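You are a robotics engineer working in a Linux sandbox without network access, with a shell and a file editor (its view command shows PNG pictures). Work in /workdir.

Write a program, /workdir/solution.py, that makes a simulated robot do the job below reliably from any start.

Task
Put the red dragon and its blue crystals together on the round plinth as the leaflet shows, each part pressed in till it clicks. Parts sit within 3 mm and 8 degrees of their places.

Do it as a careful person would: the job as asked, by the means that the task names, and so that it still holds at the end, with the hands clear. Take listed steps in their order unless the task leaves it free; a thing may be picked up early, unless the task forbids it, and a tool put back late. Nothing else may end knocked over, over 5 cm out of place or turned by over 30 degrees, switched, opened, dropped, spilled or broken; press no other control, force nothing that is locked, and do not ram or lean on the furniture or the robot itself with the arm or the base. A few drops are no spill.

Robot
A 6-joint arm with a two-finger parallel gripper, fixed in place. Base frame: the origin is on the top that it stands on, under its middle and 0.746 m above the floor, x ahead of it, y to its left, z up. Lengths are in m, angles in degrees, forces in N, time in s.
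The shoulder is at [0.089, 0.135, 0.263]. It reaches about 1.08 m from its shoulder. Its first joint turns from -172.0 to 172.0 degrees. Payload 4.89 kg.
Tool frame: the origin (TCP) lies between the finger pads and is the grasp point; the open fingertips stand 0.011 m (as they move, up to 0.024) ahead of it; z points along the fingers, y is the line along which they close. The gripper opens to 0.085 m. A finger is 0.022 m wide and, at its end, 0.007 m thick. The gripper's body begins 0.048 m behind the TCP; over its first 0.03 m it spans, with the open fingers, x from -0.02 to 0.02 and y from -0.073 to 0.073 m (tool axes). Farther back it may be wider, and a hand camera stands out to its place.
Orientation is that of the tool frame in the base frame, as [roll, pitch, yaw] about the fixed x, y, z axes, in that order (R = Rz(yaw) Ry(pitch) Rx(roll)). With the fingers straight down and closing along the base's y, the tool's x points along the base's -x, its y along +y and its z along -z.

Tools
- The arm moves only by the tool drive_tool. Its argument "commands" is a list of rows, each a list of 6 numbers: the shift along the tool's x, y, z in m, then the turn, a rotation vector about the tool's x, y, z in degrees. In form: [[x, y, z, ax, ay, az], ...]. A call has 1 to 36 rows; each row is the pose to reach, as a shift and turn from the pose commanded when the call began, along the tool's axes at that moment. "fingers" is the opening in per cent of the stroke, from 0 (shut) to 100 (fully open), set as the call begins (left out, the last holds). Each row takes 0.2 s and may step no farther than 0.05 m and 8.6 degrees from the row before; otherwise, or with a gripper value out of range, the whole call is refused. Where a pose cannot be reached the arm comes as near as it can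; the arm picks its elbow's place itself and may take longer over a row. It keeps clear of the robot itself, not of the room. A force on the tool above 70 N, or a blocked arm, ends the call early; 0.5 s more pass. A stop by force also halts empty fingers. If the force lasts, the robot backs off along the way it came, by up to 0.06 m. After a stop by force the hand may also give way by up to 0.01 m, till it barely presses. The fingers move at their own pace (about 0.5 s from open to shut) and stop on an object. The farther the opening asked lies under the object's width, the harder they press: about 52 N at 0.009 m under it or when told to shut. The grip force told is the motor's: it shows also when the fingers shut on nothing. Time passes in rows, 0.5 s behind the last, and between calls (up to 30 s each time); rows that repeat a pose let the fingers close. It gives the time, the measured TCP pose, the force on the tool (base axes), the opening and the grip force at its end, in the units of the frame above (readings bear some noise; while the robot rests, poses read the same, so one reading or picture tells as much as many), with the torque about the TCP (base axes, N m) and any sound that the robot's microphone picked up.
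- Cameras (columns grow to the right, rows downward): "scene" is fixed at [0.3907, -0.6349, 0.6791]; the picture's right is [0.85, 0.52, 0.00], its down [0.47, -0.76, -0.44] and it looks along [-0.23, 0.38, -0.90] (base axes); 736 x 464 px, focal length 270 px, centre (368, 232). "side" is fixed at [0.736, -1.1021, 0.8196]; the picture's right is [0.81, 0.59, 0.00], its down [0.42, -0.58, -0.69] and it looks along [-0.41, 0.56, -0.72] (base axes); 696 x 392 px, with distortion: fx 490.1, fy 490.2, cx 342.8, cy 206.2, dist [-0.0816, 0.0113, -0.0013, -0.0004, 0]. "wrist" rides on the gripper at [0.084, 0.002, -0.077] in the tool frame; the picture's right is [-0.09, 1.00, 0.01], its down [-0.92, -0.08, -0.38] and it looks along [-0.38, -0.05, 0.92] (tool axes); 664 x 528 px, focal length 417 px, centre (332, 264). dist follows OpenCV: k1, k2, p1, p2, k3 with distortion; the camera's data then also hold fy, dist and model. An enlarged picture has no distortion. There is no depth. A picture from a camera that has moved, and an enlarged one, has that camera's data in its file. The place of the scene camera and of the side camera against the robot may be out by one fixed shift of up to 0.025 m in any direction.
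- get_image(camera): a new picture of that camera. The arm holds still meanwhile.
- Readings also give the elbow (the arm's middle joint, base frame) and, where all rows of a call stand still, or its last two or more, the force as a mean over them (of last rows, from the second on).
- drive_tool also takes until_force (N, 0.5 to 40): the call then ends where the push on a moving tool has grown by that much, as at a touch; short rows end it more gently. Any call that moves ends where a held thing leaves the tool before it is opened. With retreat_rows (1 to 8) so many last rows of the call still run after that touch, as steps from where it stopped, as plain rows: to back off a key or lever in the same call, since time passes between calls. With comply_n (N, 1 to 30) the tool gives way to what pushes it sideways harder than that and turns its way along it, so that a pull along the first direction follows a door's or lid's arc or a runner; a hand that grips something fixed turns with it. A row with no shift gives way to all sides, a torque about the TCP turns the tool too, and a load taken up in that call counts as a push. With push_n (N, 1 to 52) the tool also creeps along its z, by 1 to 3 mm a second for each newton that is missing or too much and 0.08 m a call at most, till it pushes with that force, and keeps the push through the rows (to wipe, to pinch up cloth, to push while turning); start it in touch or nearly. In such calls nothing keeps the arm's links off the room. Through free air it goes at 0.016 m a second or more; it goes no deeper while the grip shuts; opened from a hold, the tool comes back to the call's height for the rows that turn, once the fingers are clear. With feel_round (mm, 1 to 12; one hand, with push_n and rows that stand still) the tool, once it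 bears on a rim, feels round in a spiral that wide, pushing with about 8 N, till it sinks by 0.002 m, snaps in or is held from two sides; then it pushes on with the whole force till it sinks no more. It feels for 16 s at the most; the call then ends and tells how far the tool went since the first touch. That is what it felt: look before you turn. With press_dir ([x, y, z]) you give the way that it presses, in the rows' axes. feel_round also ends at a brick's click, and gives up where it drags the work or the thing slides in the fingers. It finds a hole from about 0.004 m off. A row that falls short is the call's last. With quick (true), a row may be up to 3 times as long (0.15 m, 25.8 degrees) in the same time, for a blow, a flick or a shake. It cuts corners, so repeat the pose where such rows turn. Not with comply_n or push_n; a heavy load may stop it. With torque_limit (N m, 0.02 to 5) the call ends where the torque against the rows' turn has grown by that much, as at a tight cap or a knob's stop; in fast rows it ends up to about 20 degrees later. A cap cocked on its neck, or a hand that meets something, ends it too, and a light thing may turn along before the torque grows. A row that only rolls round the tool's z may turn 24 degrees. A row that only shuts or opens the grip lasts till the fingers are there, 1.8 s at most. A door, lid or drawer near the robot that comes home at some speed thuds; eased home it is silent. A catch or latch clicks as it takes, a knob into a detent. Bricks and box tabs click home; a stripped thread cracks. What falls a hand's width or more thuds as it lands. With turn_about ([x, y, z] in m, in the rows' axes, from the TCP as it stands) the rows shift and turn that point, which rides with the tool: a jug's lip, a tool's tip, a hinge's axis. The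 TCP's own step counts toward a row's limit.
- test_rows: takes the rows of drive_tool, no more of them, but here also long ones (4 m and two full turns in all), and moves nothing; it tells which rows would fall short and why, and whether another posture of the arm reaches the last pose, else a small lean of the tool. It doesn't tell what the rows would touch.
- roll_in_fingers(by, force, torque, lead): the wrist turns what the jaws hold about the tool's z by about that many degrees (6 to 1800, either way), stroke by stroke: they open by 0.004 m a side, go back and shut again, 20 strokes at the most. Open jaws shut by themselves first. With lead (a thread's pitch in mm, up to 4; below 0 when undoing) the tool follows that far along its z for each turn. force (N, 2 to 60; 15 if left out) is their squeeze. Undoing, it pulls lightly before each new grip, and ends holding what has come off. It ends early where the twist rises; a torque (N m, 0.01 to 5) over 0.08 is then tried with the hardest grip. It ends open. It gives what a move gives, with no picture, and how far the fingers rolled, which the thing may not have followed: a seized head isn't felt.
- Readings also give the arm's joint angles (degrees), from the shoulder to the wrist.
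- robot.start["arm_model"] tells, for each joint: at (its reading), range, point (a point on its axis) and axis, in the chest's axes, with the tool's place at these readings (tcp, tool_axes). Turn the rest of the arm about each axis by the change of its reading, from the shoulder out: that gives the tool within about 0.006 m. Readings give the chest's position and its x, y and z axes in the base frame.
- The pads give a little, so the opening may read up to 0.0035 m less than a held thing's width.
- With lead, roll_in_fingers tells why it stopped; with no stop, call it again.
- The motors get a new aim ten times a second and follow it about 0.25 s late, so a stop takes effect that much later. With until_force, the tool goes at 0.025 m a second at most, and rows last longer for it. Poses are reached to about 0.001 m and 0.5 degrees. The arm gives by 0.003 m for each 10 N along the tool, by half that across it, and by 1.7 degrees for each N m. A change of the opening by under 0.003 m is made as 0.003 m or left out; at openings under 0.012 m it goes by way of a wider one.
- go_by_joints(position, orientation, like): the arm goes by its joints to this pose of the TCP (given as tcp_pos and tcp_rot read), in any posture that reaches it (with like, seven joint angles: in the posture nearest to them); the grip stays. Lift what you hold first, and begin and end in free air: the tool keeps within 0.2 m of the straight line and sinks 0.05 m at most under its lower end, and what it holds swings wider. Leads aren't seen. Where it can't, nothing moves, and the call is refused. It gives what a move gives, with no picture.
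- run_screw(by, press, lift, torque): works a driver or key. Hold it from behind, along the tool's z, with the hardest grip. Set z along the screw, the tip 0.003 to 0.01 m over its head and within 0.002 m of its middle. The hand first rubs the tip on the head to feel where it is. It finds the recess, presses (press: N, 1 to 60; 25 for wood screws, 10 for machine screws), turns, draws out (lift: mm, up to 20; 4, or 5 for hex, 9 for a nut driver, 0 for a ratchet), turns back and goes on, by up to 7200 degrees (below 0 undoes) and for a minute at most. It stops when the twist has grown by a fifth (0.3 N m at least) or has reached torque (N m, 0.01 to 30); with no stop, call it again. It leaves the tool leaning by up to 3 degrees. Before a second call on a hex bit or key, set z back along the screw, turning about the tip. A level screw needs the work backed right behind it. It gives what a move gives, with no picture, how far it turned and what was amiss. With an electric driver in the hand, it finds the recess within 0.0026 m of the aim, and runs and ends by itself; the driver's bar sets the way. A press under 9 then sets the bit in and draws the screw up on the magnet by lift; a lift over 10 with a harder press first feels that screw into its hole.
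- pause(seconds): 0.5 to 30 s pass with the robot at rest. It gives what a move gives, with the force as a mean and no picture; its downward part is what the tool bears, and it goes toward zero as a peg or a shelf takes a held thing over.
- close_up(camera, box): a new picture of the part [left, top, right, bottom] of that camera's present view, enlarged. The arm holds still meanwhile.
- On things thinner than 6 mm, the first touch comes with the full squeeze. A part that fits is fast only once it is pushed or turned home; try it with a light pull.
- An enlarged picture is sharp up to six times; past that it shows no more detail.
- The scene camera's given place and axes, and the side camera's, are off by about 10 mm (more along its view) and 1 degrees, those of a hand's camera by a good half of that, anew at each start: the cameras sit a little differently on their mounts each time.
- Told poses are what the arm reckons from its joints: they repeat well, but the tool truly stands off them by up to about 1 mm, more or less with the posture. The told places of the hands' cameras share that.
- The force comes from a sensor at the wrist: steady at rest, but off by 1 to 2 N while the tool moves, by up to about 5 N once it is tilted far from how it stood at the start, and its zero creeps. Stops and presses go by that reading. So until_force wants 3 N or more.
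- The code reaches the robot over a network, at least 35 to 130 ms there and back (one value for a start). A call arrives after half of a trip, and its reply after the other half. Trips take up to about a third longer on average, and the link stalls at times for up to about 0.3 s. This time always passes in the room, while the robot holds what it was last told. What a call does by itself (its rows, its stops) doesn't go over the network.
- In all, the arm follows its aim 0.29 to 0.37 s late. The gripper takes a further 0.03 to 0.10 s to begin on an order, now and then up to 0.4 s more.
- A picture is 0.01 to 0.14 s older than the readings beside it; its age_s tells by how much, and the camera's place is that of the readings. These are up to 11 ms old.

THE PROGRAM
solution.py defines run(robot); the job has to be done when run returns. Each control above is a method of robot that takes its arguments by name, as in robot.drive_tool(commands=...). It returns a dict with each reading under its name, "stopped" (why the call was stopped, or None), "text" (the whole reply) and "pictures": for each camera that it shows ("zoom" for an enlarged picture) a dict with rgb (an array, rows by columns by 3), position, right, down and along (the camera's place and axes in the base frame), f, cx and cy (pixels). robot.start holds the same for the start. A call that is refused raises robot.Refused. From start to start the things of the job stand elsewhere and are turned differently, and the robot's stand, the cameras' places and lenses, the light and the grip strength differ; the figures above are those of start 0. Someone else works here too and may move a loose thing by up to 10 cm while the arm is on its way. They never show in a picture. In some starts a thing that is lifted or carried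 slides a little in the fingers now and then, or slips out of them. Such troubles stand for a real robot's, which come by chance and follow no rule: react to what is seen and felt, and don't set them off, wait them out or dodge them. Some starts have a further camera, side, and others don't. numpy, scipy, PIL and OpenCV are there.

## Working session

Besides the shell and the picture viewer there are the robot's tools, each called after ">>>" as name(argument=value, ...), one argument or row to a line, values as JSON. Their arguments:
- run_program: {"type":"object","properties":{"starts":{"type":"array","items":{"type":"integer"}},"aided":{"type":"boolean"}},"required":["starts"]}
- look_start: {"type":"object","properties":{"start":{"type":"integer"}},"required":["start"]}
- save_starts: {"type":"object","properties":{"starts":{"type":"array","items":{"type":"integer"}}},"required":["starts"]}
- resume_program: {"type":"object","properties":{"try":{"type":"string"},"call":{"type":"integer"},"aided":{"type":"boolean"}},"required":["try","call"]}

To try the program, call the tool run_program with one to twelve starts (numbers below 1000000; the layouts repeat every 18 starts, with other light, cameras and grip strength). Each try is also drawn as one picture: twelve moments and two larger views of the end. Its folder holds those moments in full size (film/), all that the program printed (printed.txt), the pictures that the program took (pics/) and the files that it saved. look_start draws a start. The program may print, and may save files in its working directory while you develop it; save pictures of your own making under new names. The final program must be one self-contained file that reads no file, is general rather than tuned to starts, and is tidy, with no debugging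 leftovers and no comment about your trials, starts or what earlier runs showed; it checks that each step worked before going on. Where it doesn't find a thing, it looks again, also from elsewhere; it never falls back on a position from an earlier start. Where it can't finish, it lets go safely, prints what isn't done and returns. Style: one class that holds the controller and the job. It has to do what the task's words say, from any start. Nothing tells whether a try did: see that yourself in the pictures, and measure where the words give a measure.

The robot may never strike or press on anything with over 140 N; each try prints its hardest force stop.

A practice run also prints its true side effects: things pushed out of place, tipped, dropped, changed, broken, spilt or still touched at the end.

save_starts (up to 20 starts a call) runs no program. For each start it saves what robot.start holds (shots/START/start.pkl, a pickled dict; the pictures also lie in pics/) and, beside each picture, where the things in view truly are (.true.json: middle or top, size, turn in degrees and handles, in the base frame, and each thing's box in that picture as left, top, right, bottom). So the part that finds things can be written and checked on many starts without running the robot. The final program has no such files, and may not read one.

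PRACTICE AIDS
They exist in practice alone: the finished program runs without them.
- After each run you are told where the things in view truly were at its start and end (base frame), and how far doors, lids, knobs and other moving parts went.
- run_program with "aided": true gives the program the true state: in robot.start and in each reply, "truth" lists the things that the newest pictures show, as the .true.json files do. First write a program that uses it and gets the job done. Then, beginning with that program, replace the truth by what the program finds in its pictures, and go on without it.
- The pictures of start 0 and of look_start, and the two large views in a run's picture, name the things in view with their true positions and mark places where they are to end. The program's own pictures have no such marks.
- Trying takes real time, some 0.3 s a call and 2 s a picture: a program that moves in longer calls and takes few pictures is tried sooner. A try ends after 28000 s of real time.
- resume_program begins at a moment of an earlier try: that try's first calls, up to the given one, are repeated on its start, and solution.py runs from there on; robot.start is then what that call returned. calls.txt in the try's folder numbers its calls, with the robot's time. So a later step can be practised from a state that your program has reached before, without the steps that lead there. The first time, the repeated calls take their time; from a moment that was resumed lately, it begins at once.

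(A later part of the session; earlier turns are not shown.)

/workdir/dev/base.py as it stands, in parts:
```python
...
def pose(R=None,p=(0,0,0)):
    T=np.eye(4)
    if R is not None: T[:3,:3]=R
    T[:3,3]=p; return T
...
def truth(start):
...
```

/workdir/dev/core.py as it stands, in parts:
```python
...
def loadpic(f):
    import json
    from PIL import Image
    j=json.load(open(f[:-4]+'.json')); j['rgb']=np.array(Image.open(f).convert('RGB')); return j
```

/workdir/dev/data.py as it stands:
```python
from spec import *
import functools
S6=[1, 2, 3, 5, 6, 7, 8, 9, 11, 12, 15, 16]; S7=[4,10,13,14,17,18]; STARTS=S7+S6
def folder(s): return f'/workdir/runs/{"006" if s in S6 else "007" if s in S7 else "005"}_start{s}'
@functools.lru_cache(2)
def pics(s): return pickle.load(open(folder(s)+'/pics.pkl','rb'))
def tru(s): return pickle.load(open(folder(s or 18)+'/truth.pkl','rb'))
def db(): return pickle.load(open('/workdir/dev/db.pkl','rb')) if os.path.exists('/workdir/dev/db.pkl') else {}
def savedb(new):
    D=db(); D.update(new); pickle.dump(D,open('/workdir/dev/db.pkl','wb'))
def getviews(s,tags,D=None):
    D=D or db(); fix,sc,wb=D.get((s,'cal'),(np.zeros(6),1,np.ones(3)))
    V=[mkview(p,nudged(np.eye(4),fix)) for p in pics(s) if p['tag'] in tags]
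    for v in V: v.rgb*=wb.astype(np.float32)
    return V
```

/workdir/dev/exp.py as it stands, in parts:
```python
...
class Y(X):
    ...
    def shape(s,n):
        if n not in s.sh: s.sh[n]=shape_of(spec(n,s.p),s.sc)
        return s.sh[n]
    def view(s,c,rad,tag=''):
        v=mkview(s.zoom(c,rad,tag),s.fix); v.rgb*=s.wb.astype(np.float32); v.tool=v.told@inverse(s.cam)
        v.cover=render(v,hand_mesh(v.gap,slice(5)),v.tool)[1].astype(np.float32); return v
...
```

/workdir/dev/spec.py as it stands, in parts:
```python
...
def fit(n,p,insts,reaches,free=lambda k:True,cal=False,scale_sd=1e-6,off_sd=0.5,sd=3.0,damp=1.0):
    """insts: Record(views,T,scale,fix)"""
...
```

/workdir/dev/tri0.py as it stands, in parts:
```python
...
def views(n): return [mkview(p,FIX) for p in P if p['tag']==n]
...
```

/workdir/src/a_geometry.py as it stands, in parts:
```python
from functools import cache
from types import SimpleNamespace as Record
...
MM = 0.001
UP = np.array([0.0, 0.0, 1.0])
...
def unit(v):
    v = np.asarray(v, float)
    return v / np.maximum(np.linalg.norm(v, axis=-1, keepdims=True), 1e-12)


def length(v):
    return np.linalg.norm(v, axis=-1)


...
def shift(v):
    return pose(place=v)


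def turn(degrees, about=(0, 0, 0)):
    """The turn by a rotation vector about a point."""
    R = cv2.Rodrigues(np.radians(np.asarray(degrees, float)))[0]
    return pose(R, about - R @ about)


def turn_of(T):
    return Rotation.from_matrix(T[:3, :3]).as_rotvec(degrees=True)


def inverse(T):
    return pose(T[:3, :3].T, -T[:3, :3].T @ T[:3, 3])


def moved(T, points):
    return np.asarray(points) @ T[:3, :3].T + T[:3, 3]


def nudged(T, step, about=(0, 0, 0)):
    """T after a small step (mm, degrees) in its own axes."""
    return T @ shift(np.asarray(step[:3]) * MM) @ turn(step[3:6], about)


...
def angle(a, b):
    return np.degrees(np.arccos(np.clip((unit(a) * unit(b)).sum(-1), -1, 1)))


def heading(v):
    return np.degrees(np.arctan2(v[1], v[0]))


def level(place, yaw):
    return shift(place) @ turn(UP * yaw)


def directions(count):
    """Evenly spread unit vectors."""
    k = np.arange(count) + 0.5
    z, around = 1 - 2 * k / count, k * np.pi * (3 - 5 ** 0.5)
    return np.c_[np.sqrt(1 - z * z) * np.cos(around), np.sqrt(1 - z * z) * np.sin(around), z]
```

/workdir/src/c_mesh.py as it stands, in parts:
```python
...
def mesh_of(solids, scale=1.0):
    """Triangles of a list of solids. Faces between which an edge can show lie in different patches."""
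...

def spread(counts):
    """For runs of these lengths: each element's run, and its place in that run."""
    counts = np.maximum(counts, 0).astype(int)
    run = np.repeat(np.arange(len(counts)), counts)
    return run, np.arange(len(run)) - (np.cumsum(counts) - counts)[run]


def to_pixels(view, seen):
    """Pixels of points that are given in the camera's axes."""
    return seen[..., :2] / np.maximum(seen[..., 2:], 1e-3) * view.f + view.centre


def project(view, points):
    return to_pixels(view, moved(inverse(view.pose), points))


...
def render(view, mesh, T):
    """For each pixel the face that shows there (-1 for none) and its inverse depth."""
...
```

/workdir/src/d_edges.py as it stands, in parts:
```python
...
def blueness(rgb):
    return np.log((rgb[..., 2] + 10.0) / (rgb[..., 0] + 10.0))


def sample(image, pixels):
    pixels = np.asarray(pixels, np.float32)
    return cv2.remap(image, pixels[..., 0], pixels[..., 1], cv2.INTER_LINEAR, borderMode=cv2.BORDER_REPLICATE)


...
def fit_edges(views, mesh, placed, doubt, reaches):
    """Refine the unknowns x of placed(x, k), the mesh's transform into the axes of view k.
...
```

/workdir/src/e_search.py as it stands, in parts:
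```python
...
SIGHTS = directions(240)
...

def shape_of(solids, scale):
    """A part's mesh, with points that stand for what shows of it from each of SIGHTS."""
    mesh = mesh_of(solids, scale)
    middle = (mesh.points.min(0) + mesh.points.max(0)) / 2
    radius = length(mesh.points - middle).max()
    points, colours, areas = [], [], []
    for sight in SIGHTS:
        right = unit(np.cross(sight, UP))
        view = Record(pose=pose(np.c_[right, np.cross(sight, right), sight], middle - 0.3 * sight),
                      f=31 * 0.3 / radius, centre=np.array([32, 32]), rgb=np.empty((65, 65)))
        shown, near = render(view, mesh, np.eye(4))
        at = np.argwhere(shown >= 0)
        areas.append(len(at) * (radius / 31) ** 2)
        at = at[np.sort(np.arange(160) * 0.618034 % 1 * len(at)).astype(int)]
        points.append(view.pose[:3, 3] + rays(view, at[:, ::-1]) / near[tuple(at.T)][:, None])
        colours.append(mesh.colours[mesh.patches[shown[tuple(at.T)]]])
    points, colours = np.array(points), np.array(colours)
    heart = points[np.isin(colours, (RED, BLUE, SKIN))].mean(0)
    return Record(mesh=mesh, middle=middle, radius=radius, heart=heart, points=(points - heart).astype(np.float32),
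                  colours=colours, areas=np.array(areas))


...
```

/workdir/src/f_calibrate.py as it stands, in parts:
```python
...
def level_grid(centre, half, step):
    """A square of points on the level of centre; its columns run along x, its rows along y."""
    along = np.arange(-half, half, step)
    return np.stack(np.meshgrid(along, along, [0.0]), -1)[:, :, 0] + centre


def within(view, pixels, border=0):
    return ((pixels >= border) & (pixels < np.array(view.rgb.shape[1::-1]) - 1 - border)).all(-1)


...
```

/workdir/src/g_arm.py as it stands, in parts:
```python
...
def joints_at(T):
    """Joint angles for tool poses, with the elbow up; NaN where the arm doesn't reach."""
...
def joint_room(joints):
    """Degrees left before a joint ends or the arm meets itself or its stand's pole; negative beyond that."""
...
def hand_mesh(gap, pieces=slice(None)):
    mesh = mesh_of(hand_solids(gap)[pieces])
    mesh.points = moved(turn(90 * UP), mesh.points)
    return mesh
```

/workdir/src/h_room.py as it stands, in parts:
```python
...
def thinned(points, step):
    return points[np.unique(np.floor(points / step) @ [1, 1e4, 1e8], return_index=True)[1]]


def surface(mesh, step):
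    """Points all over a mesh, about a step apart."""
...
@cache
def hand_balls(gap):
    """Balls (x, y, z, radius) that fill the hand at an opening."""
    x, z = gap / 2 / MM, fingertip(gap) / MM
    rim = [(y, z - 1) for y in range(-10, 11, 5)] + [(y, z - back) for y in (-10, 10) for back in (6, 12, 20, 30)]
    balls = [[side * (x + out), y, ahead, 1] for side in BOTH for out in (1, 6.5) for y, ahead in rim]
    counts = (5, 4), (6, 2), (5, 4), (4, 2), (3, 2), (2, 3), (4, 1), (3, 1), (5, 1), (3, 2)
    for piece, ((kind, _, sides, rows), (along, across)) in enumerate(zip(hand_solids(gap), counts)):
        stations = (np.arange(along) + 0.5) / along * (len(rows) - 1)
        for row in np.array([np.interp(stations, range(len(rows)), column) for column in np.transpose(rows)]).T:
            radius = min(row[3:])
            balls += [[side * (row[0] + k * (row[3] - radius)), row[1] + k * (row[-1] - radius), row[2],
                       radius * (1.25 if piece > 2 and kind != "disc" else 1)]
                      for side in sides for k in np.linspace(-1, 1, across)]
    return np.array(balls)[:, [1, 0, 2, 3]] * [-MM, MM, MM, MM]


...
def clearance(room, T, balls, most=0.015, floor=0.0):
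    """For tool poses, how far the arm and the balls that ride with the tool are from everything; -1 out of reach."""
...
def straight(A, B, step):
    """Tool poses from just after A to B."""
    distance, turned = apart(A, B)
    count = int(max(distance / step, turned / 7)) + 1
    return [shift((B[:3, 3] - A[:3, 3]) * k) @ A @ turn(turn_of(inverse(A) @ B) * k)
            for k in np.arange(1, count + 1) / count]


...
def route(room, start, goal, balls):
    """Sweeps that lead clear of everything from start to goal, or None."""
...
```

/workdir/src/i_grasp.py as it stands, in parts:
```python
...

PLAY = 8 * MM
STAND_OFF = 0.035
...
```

View /workdir/v/a.png

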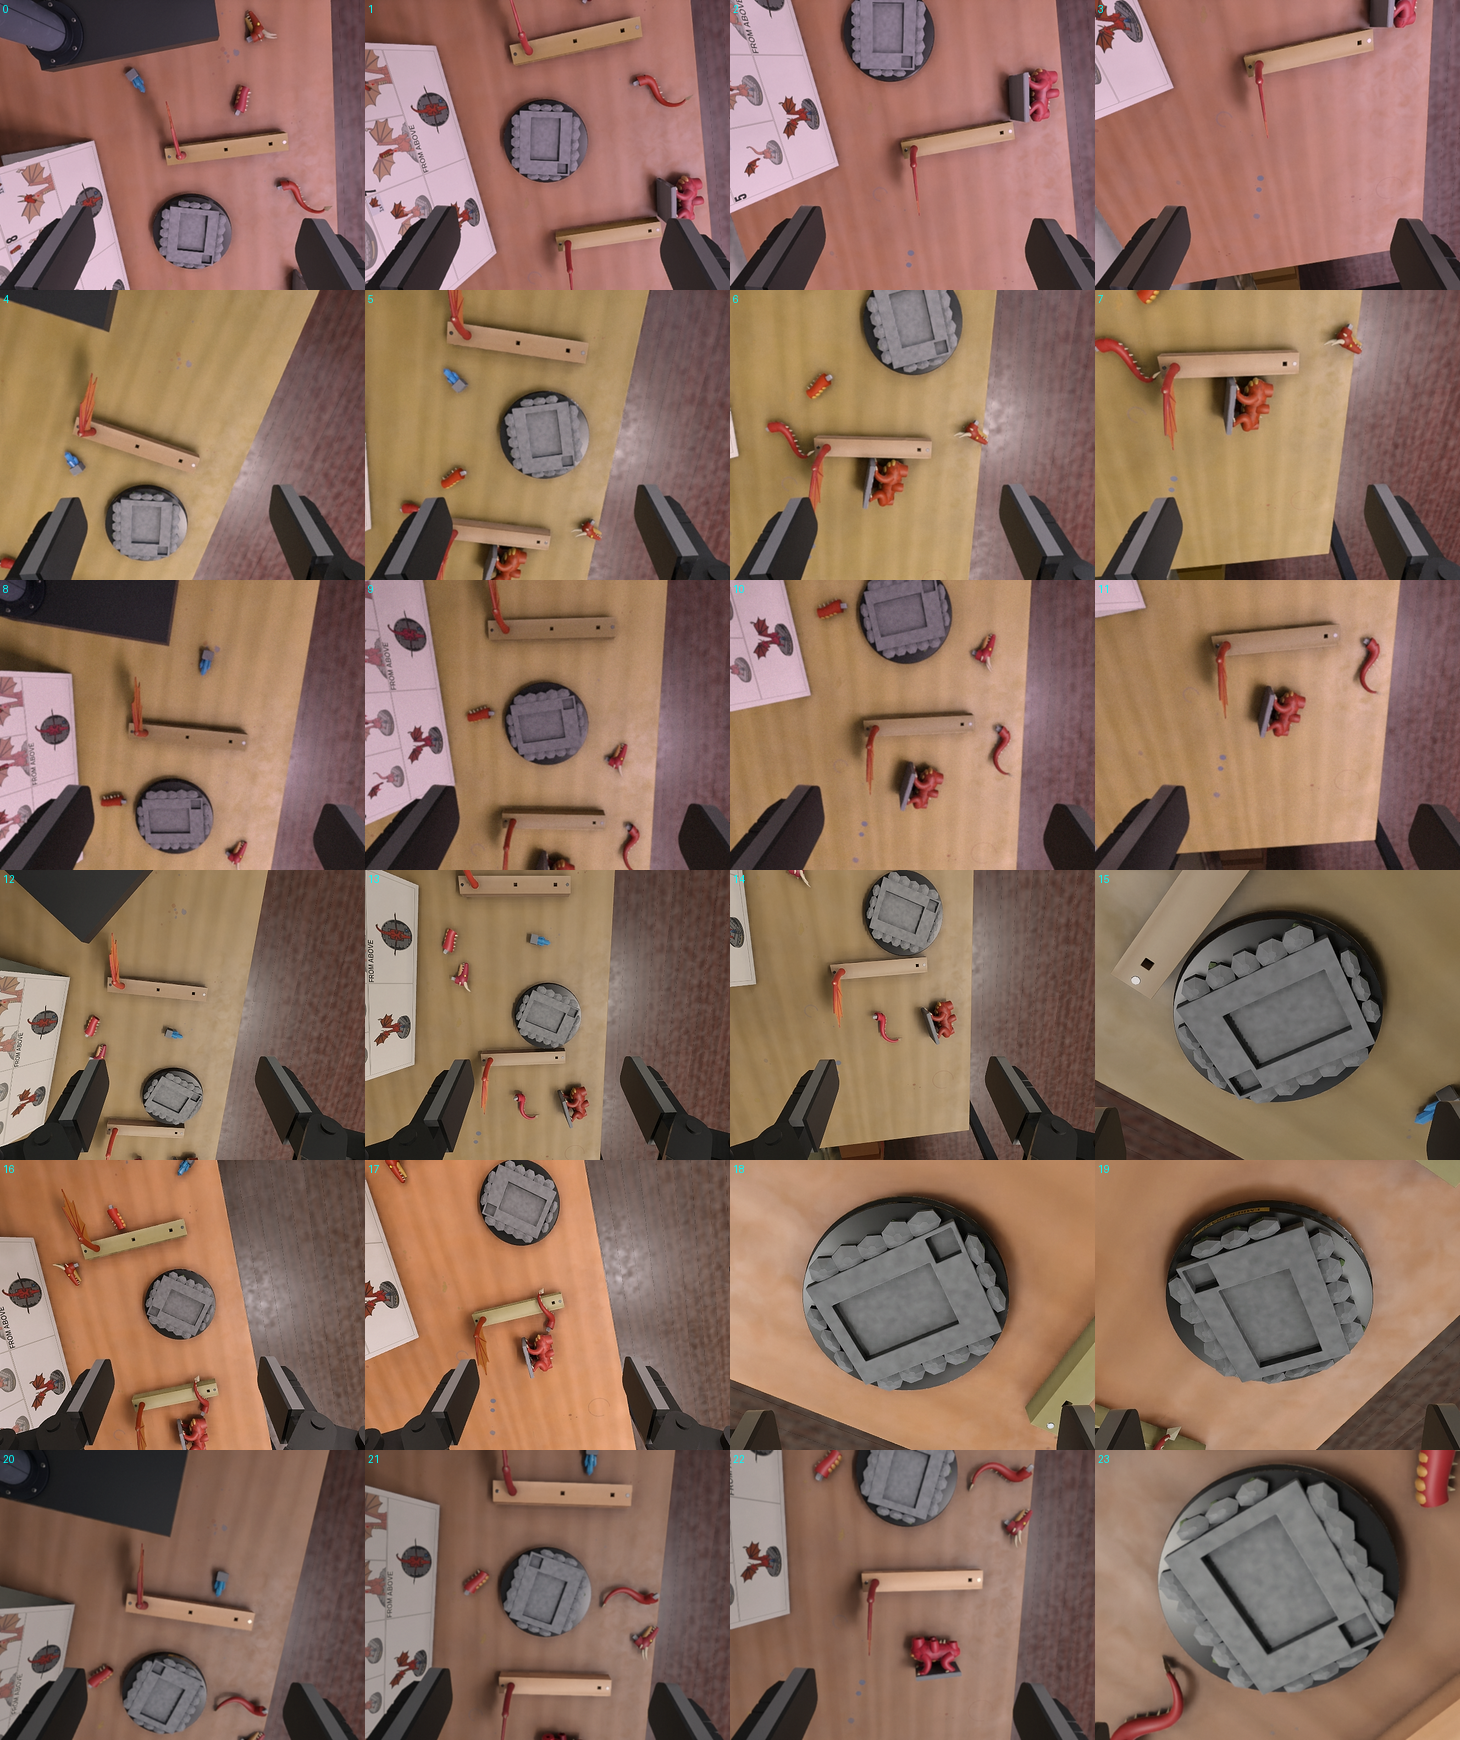

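```bash
cd /workdir && cat > src/j_survey.py <<'E'
# ---------------------------------------------------------------- finding things in wide pictures

def view_of(picture):
    U, _, V = np.linalg.svd(np.stack([picture["right"], picture["down"], picture["along"]], 1))
    told, rgb = pose(U @ V, picture["position"]), picture["rgb"].astype(np.float32)
    return Record(rgb=rgb, told=told, pose=told, f=picture["f"], centre=np.array([picture["cx"], picture["cy"]]) - 0.5,
                  cover=np.zeros(rgb.shape[:2], np.float32), doubt=0.3)


def spot_plinth(view, centre, half):
    """Where a colourless disc of the plinth's size lies on the warm-coloured top, or None."""
    step = 4 * MM
    grid = level_grid(centre, half, step)
    pixels = project(view, grid)
    seen = within(view, pixels) & (sample(view.cover, pixels) == 0)
    warmth = np.where(seen, -cv2.blur(blueness(sample(view.rgb, pixels)), (3, 3)), np.nan)
    around = np.radians(np.arange(0, 360, 20))
    inner, rim, outer = (np.array([np.roll(warmth, np.round(k * radius / step).astype(int), (0, 1))
                                   for k in np.c_[np.cos(around), np.sin(around)]]) for radius in (0.05, 0.072, 0.102))
    contrast = np.nan_to_num(outer - np.maximum(rim, (inner + rim) / 2)).clip(-0.2, 0.4)
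    score = cv2.blur(np.sort(contrast, 0)[2:12].mean(0), (5, 5))
    spot_plinth.score = score  #DEV
    return grid[np.unravel_index(score.argmax(), score.shape)] if score.max() > 0.17 else None
E
cd dev && cat > t11.py <<'E'
from data import *
import base,json
for s in sorted(map(int,os.listdir('../shots'))):
    t=np.array(base.truth(s)['plinth']['centre']); out=[]
    for c in ['scene','side','wrist']:
        f=f'/workdir/shots/{s}/pics/000_{c}.png'
        if not os.path.exists(f): continue
        v=view_of(loadpic(f)); t0=time.time(); C=np.array([0.35,0,0.015]); r=spot_plinth(v,C,0.95); sc=spot_plinth.score
        far=length((level_grid(C,.95,.004)-t)[...,:2])>0.1
        out.append(f'{c} {None if r is None else ((r-t)[:2]*1000).round()} {sc[~far].max():.2f}/{sc[far].max():.2f}')
    print(s,*out,round(time.time()-t0,1),sep=' | ')
E
python3 t11.py
```

```text
0 | scene [-1. 11.] 0.40/0.15 | side [-1.  3.] 0.40/0.09 | wrist None 0.00/0.06 | 0.1
1 | scene [-29.  -1.] 0.23/0.10 | side [11. -9.] 0.27/0.15 | wrist None 0.13/0.06 | 0.1
2 | scene [ 5. 17.] 0.39/0.15 | side [17.  5.] 0.38/0.12 | wrist None 0.00/0.02 | 0.1
3 | scene [-9. -8.] 0.21/0.11 | side [ 3. 16.] 0.27/0.06 | wrist [ 3. 20.] 0.18/0.04 | 0.1
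4 | scene [  1. -20.] 0.36/0.15 | side [-3. -4.] 0.38/0.09 | wrist [-11.  -4.] 0.25/0.02 | 0.1
5 | scene [-8. -6.] 0.33/0.09 | side [-4.  2.] 0.35/0.08 | wrist [-12.   2.] 0.27/0.02 | 0.1
6 | scene [12. -5.] 0.38/0.18 | side [16. -5.] 0.36/0.19 | wrist [-4.  7.] 0.37/0.05 | 0.1
7 | scene [  7. -15.] 0.25/0.05 | side [15.  1.] 0.37/0.11 | wrist None 0.06/0.05 | 0.1
8 | scene [10. -6.] 0.40/0.13 | side [10. -6.] 0.40/0.14 | wrist [-2. -6.] 0.40/0.04 | 0.1
9 | scene [-1. -1.] 0.39/0.08 | side [7. 7.] 0.39/0.11 | wrist None 0.11/0.02 | 0.1
10 | scene [ 2. 22.] 0.34/0.09 | side [ 2. 18.] 0.40/0.11 | wrist None 0.00/0.04 | 0.1
11 | scene [ 5. -2.] 0.34/0.08 | side [1. 6.] 0.38/0.08 | wrist [ -3. -10.] 0.22/0.06 | 0.1
12 | scene [17.  0.] 0.39/0.09 | side [5. 0.] 0.40/0.11 | wrist None 0.01/0.03 | 0.1
13 | scene [-5. -9.] 0.39/0.10 | side [3. 7.] 0.40/0.11 | wrist [-9. -5.] 0.34/0.02 | 0.1
14 | scene [17. -3.] 0.38/0.06 | side [1. 1.] 0.39/0.12 | wrist None 0.00/0.06 | 0.1
15 | scene [-4. 16.] 0.34/0.09 | side [0. 0.] 0.35/0.06 | wrist None 0.03/0.04 | 0.1
16 | scene [ 7. 12.] 0.40/0.12 | side [-9.  4.] 0.40/0.04 | wrist None 0.00/0.04 | 0.1
17 | scene [2. 6.] 0.38/0.10 | side [ -6. -18.] 0.39/0.08 | wrist [-2. -2.] 0.27/0.02 | 0.1
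18 | scene [23.  3.] 0.36/0.07 | side [-9. 11.] 0.35/0.11 | wrist None 0.00/0.02 | 0.1
19 | scene [19.  3.] 0.27/0.09 | side [11.  7.] 0.35/0.09 | wrist [7. 3.] 0.27/0.06 | 0.1
20 | scene [  1. -11.] 0.33/0.11 | side [-7. -3.] 0.39/0.14 | wrist [13.  1.] 0.37/0.07 | 0.1
21 | scene [-13. -12.] 0.39/0.19 | side [-21. -16.] 0.40/0.14 | wrist None 0.03/0.06 | 0.1
36 | scene [-13.  11.] 0.40/0.10 | side [-13.  19.] 0.40/0.21 | wrist None 0.00/0.03 | 0.1
37 | scene [-9. -5.] 0.36/0.07 | side [-13.   7.] 0.37/0.13 | wrist [ 3. -1.] 0.34/0.04 | 0.1
42 | scene [ 32. -17.] 0.32/0.16 | side [-12.  -1.] 0.35/0.13 | wrist None 0.00/0.06 | 0.1
47 | scene [-3.  6.] 0.35/0.10 | side [  5. -14.] 0.39/0.25 | wrist None 0.00/0.05 | 0.1
```

```bash
cd /workdir && python3 - <<'E'
s=open('src/j_survey.py').read()
s=s.replace('''    """Where a colourless disc of the plinth's size lies on the warm-coloured top, or None."""''','''    """The place that looks most like a colourless disc of the plinth's size on the warm-coloured top."""''')
s=s.replace('''    spot_plinth.score = score  #DEV
    return grid[np.unravel_index(score.argmax(), score.shape)] if score.max() > 0.17 else None
''','''    return Record(place=grid[np.unravel_index(score.argmax(), score.shape)], score=score.max())


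def fit_standing(views, mesh, T, size, reaches, doubt):
    """Refine place, heading and size (doubt in mm, degrees and per cent) of a thing that stands level."""
    cameras = [inverse(view.pose) for view in views]

    def placed(x, k):
        sized = np.diag([size * (1 + x[4] / 100)] * 3 + [1])
        return shift(np.r_[x[5 + 2 * k:][:2], 0] * MM) @ cameras[k] @ T @ level(x[:3] * MM, x[3]) @ sized

    x, _, share = fit_edges(views, mesh, placed, np.r_[doubt, np.repeat([view.doubt for view in views], 2)], reaches)
    return Record(pose=T @ level(x[:3] * MM, x[3]), size=size * (1 + x[4] / 100), share=share)


def best_of(fits):
    return max(fits, key=lambda fit: fit.share)


def fit_plinth(views, mesh, foot, sizes, size_doubt):
    """The plinth's pose and size, from a rough place."""
    doubt = (10, 10, 2, 15, size_doubt)
    rough = best_of(fit_standing(views[:2], mesh, level(foot, yaw), size, (12, 8, 5, 3), doubt)
                    for yaw in range(0, 180, 18) for size in sizes)
    return best_of(fit_standing(views, mesh, rough.pose @ turn(UP * yaw), rough.size, (4, 2, 1, 0.6, 0.6), doubt)
                   for yaw in range(0, 360, 90))
''')
open('src/j_survey.py','w').write(s)
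E
cd dev && cat > t11.py <<'E'
from data import *
D=db(); m=mesh_of(SOLIDS['plinth'])
for s in STARTS:
    V=getviews(s,['plinth'],D); P=D[s,'plinth']; t0=time.time()
    r=fit_plinth(V,m,P[:3,3]+np.random.normal(size=3)*[.005,.005,.001],(0.93,1.0),4); E=inverse(P)@r.pose
    print(s,round(r.share,2),(E[:3,3]*1000).round(1),turn_of(E).round(1),round(r.size/D[s,'cal'][1],4),round(time.time()-t0,1))
E
python3 t11.py
```

```text
4 0.82 [-0.  -0.1  0.1] [ 0. -0.  0.] 1.0002 3.7
10 0.8 [-0. -0. -0.] [ 0. -0. -0.] 1.0005 3.5
13 0.83 [ 0. -0.  0.] [0. 0. 0.] 1.0003 3.6
14 0.83 [-0. -0. -0.] [ 0.  0. -0.] 1.0005 3.2
17 0.8 [-0. -0.  0.] [ 0. -0.  0.] 1.0002 3.1
18 0.83 [ 0. -0.  0.] [0. 0. 0.] 1.0003 3.1
1 0.82 [-0.  -0.1 -0. ] [ 0. -0.  0.] 1.0004 2.2
2 0.82 [-0.  -0.  -0.1] [ 0. -0.  0.] 1.0008 2.3
3 0.86 [-0.   0.   0.1] [-0.  0. -0.] 0.9999 2.3
5 0.85 [-0. -0.  0.] [-0. -0.  0.] 1.0004 2.3
6 0.86 [ 0. -0. -0.] [-0. -0. -0.] 1.0005 2.4
7 0.81 [ 0.  -0.1 -0.1] [0. 0. 0.] 1.001 2.3
8 0.87 [-0.   0.  -0.1] [ 0. -0.  0.] 1.0007 2.2
9 0.79 [ 0. -0.  0.] [0. 0. 0.] 1.0004 2.4
11 0.85 [0.1 0.  0.1] [-0.  0.  0.] 0.9998 2.2
12 0.81 [ 0. -0. -0.] [-0. -0. -0.] 1.0006 2.4
15 0.82 [ 0.  -0.   0.1] [ 0. -0. -0.] 1.0002 2.4
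16 0.53 [ 0.3  0.2 -2.3] [0. 0. 0.] 1.0088 2.1
```

```bash
cd /workdir && python3 - <<'E'
s=open('src/j_survey.py').read()
i=s.index('def fit_plinth')
s=s[:i]+'''def fit_plinth(views, mesh, foot, sizes, size_doubt):
    """The plinth's pose and size, from a rough place."""
    doubt = (10, 10, 0.1, 15, size_doubt)
    fit = best_of(fit_standing(views[:2], mesh, level(foot, yaw), size, (12, 8, 5, 3), doubt)
                  for yaw in range(0, 360, 24) for size in sizes)
    fit = best_of(fit_standing(views[:2], mesh, fit.pose @ turn(UP * yaw), fit.size, (5, 3, 2, 1), doubt)
                  for yaw in range(0, 360, 90))
    return best_of(fit_standing(views, mesh, shift(UP * rise * MM) @ fit.pose, fit.size, (2, 1.5, 1, 0.6, 0.6),
                                (5, 5, 1, 5, size_doubt)) for rise in (0, -2, 2))
'''
open('src/j_survey.py','w').write(s)
s=open('src/c_mesh.py').read()
s=s.replace('''def spread(counts):''','''def joined(meshes, poses):
    """One mesh made of several, each at its pose."""
    points, patches = (np.cumsum([0] + [len(getattr(mesh, key)) for mesh in meshes]) for key in ("points", "colours"))
    return Record(points=np.concatenate([moved(T, mesh.points) for mesh, T in zip(meshes, poses)]),
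                  faces=np.concatenate([mesh.faces + k for mesh, k in zip(meshes, points)]),
                  patches=np.concatenate([mesh.patches + k for mesh, k in zip(meshes, patches)]),
                  colours=np.concatenate([mesh.colours for mesh in meshes]))


def spread(counts):''')
open('src/c_mesh.py','w').write(s)
s=open('src/e_search.py').read()
s=s.replace('''def shape_of(solids, scale):
    """A part's mesh, with points that stand for what shows of it from each of SIGHTS."""
    mesh = mesh_of(solids, scale)''','''@cache
def shape_of(name, scale):
    """A part's mesh, with points that stand for what shows of it from each of SIGHTS."""
    mesh = mesh_of(SOLIDS[name], scale)''')
open('src/e_search.py','w').write(s)
s=open('src/h_room.py').read()
s=s.replace('''@cache
def hand_balls''','''@cache
def model_of(name, scale):
    mesh = mesh_of(SOLIDS[name], scale)
    return Record(mesh=mesh, skin=surface(mesh, {"stand": 12, "leaflet": 5}.get(name, 2) * MM))


@cache
def hand_balls''')
open('src/h_room.py','w').write(s)
E
cat > src/z_job.py <<'E'
# ---------------------------------------------------------------- the controller and the job

class DragonBuilder:
    """Finds the kit with the hand camera, then mounts the parts in the leaflet's order."""

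    def __init__(self, robot):
        self.robot = robot
        self.clicks = 0
        self.read(robot.start)
        self.lens = view_of(robot.start["pictures"]["wrist"])
        self.camera = inverse(self.tool) @ self.lens.told
        self.camera_error, self.white = np.zeros(6), np.ones(3, np.float32)
        self.scale, self.sizes, self.table = 1.0, {"stand": 1.0}, 0.0
        self.poses = {"stand": np.eye(4)}
        self.mounted = []
        self.held = None
        self.failures = {name: [] for name in SEATS}

    # ------------------------------------------------------------ moving

    def read(self, reply):
        self.tool = pose(Rotation.from_euler("xyz", reply["tcp_rot"], degrees=True).as_matrix(), reply["tcp_pos"])
        self.gap = round(float(np.clip(reply["finger_gap"], 0, OPEN)), 4)
        self.force, self.moment = np.array(reply["wrist_force"]), np.array(reply["moment"])
        self.clicks += any("heard" in line and "snap" in line for line in reply.get("text", "").split("\n"))

    def drive(self, poses, gap=None, **options):
        """Drive through tool poses; tells whether the arm went all the way."""
        if gap is not None:
            options["fingers"] = float(np.clip(100 * gap / OPEN, 0, 100))
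        for k in range(0, len(poses), 20):
            steps = [inverse(self.tool) @ T for T in poses[k:k + 20]]
            reply = self.robot.drive_tool(commands=[np.r_[T[:3, 3], turn_of(T)].tolist() for T in steps], **options)
            self.read(reply)
            if reply["stopped"] or "out of reach" in reply["text"]:
                self.log("stopped", reply["stopped"] or reply["text"], self.force)  #DEV
                return False
        return True

    def glide(self, T, step=0.015, **options):
        return self.drive(straight(self.tool, T, step), **options)

    def set_fingers(self, gap):
        self.drive([self.tool] * 3, gap)

    def model(self, name):
        return model_of(name, self.sizes.get(name, self.scale))

    def room(self, without=()):
        """All that the arm has to keep clear of. Until the leaflet is found, that is everything up to its height."""
        points = [moved(T, self.model(name).skin) for name, T in self.poses.items() if name not in without]
        room = Record(tree=cKDTree(np.concatenate(points)), table=0.29, wall=shift([0, 9, 0]))
        if "leaflet" in self.poses:
            room.table, room.wall = self.table - 0.3 * MM, self.poses["leaflet"] @ shift([0, 0.12, 0])
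            for rack in set(RACKS) & set(self.poses):
                room.wall[:3, :3] = self.poses[rack][:3, :3]
        return room

    def load(self, *gaps):
        """Balls that fill the hand, as it is and at further openings, and what it holds."""
        balls = [hand_balls(gap) for gap in {round(gap, 3) for gap in (self.gap,) + gaps}]
        if self.held:
            points = moved(inverse(self.held.grip), thinned(self.model(self.held.name).skin, 7 * MM))
            balls.append(np.c_[points, np.full(len(points), 3 * MM)])
        return np.concatenate(balls)

    def travel(self, goal, gap=None):
        """Go to a pose, round everything known; tells whether there was a way."""
        sweeps = route(self.room(), self.tool, goal, self.load(gap or self.gap))
        if sweeps is None:
            self.log("no route", joints_at(self.tool), joints_at(goal))  #DEV
            return False
        for T in sweeps:
            if not self.drive(T[:0:-3][::-1], gap):
                self.glide(T[max(0, np.argmin([length((pose_ - self.tool).ravel()) for pose_ in T]) - 3)])
                raise RuntimeError("the arm was stopped on its way")
        return self.glide(goal)

    # ------------------------------------------------------------ looking

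    def look(self, centre=None, radius=None):
        """A picture from the hand camera, enlarged around a place if one is given."""
        if centre is None:
            view = view_of(self.robot.get_image(camera="wrist")["pictures"]["wrist"])
        else:
            seen, size = moved(inverse(self.tool @ self.camera), centre), np.array(self.lens.rgb.shape[1::-1])
            half = size * np.clip(radius * self.lens.f / max(seen[2], 0.03) / size[1], 1 / 12, 1 / 2)
            middle = np.clip(to_pixels(self.lens, seen), half, size - half)
            box = np.round(np.r_[middle - half, middle + half]).astype(int).tolist()
            view = view_of(self.robot.close_up(camera="wrist", box=box)["pictures"]["zoom"])
        view.tool, view.gap = view.told @ inverse(self.camera), self.gap
        self.keep(view)  #DEV
        view.rgb *= self.white
        view.pose = nudged(view.told, self.camera_error)
        return self.covered([view], self.poses)[0]

    def covered(self, views, sought=()):
        """Mark in views what the hand and the known things hide, but for the things sought."""
        for view in views:
            things = {name: T for name, T in self.poses.items() if name != "stand"}
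            if self.held:
                things[self.held.name] = view.tool @ inverse(self.held.grip)
            names = [name for name in things if name not in sought]
            mesh = joined([hand_mesh(view.gap, slice(5))] + [self.model(name).mesh for name in names],
                          [view.tool] + [things[name] for name in names])
            view.cover = cv2.dilate(render(view, mesh, np.eye(4))[1].astype(np.float32), np.ones((3, 3)))
        return views

    def aimed_at(self, centre, roll, lean, distance, aside=(0, 0)):
        """The tool pose from which the camera has a place in view, in its middle or aside of that."""
        yaw = heading(centre - SHOULDER) + 166 - roll
        T = turn(UP * yaw) @ turn([lean[1], lean[0], 0]) @ turn([180, 0, 0])
        return shift(centre - moved(T @ self.camera, distance * np.r_[aside, 1])) @ T

    def look_round(self, centre, radius, distance=0.24, sought=()):
        """Visit poses that show a place from ever new sides, with nothing in between."""
        T = np.array([self.aimed_at(centre, roll, (forward, sideways), far) for roll in range(-160, 161, 20)
                      for forward in (-25, 0, 20) for sideways in (-20, 0, 20) for far in (distance, distance + 0.1)])
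        clear = clearance(self.room(), T, self.load(OPEN), 0.03, 0.06)
        T = T[(clear > 0.025) & (joint_room(joints_at(T)) > 4)]
        sights, tree = (T @ self.camera)[:, :3, 3] - centre, self.room(sought).tree
        lines = centre + unit(sights)[:, None, None] * np.arange(0.01, 0.2, 0.006)[:, None, None] \
            + directions(12) * radius * 0.5
        hidden = (tree.query(lines, distance_upper_bound=4 * MM)[0] < 1).any(1).mean(1)
        costs = 6 * hidden + 10 * length(sights) + (angle(sights, UP) / 45) ** 2
        while np.isfinite(costs).any():
            best = np.argmin(costs + length(joints_at(T) - joints_at(self.tool)) / 150)
            costs[best] = np.inf
            if self.travel(T[best]):
                costs += np.maximum(55 - angle(sights, sights[best]), 0) / 8
                yield

    def views_of(self, centre, radius, count, sought=()):
        return [self.look(centre, radius) for _ in islice(self.look_round(centre, radius, sought=sought), count)]

    def look_from_high(self, centre, roll):
        """A wide picture from above everything on the table, or None where the arm can't get."""
        T = level([centre[0], centre[1], 0.36], heading(centre - SHOULDER) + 166 - roll) @ turn([180, 0, 0])
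        return self.look() if joint_room(joints_at(T)) > 0 and self.travel(T, OPEN) else None

    def get_over_plinth(self):
        """Rise, and go over the plinth with the help of the fixed cameras; returns its rough place."""
        spots = [spot_plinth(view_of(picture), np.array([0.35, 0, 0.015]), 0.95)
                 for picture in self.robot.start["pictures"].values()]
        places = [spot.place for spot in sorted(spots, key=lambda spot: -spot.score) if spot.score > 0.12]
        places += [moved(turn(UP * yaw, SHOULDER), [0.62, 0, 0.015]) for yaw in (0, -35, 35, -70, 70)]
        for goal in (np.r_[self.tool[:2, 3], 0.36], np.r_[places[0][:2], 0.36]):
            poses = straight(self.tool, pose(self.tool[:3, :3], goal), 0.03)
            self.drive(list(takewhile(lambda T: joint_room(joints_at(T)) > -3, poses)))
        for place in places:
            view = self.look_from_high(place, 45 * np.sign(joints_at(self.tool)[5]))
            if view:
                spot = spot_plinth(view, place, 0.5)
                self.log("plinth spot", place, spot.place, spot.score)  #DEV
                if spot.score > 0.1:
                    yield spot.place


def run(robot):
    DragonBuilder(robot).run()
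E
sed -i 's/^from functools import cache/from functools import cache\nfrom itertools import islice, takewhile/' src/a_geometry.py
sed -i 's/^PLAY = 8 \* MM/OPEN = 0.085\nPLAY = 8 * MM/' src/i_grasp.py
sed -i 's/\[a-y\]_/[a-z]_/; /^ONE,BOTH/d; /^NOTHING, RED/d' dev/core.py
cat > dev/devjob.py <<'E'
from data import *
import traceback
class Dbg(DragonBuilder):
    n=0; tag=''
    def read(s,r):
        s.t=r.get('t'); s.reply=r; super().read(r)
    def log(s,*a):
        print(f'[{s.t:.0f}s c{time.process_time():.0f} p{s.n}]',*[(np.round(x,3) if isinstance(x,(float,np.ndarray,np.floating)) else x) for x in a],flush=True)
    def keep(s,v):
        os.makedirs('views',exist_ok=True); s.n+=1; v.n=s.n
        pickle.dump(dict(vars(v),rgb=v.rgb.astype(np.uint8),cover=None,tag=s.tag,state=s.state()),open(f'views/{s.n:03d}.pkl','wb'))
    def state(s): return {k:v for k,v in vars(s).items() if k not in('robot','lens','reply')}
def loadview(folder,n,state=None):
    v=Record(**pickle.load(open(f'/workdir/runs/{folder}/views/{n:03d}.pkl','rb'))); st=state or v.state
    v.rgb=v.rgb.astype(np.float32)*st['white']; v.pose=nudged(v.told,st['camera_error'])
    v.cover=render(v,hand_mesh(v.gap,slice(5)),v.tool)[1].astype(np.float32); return v
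def offline(state):
    d=Dbg.__new__(Dbg); d.__dict__.update(state); return d
def startno(): return int(os.getcwd().split('start')[-1])
E
cat > solution.py <<'E'
import sys; sys.path.insert(0,'/workdir/dev')
from devjob import *
def run(robot):
    d=Dbg(robot)
    for c in d.get_over_plinth():
        d.tag='high'
        for roll in (135,45,-45,-135): print(d.look_from_high(c,roll) is not None,end=' ')
        pickle.dump((c,robot.start['truth']),open('c.pkl','wb'))
        break
E
cd dev; python3 t11.py | awk '{print $1,$2}' | xargs
```

```text
4 0.82 10 0.8 13 0.82 14 0.83 17 0.81 18 0.83 1 0.83 2 0.84 3 0.85 5 0.86 6 0.86 7 0.81 8 0.87 9 0.81 11 0.85 12 0.82 15 0.83 16 0.87
```

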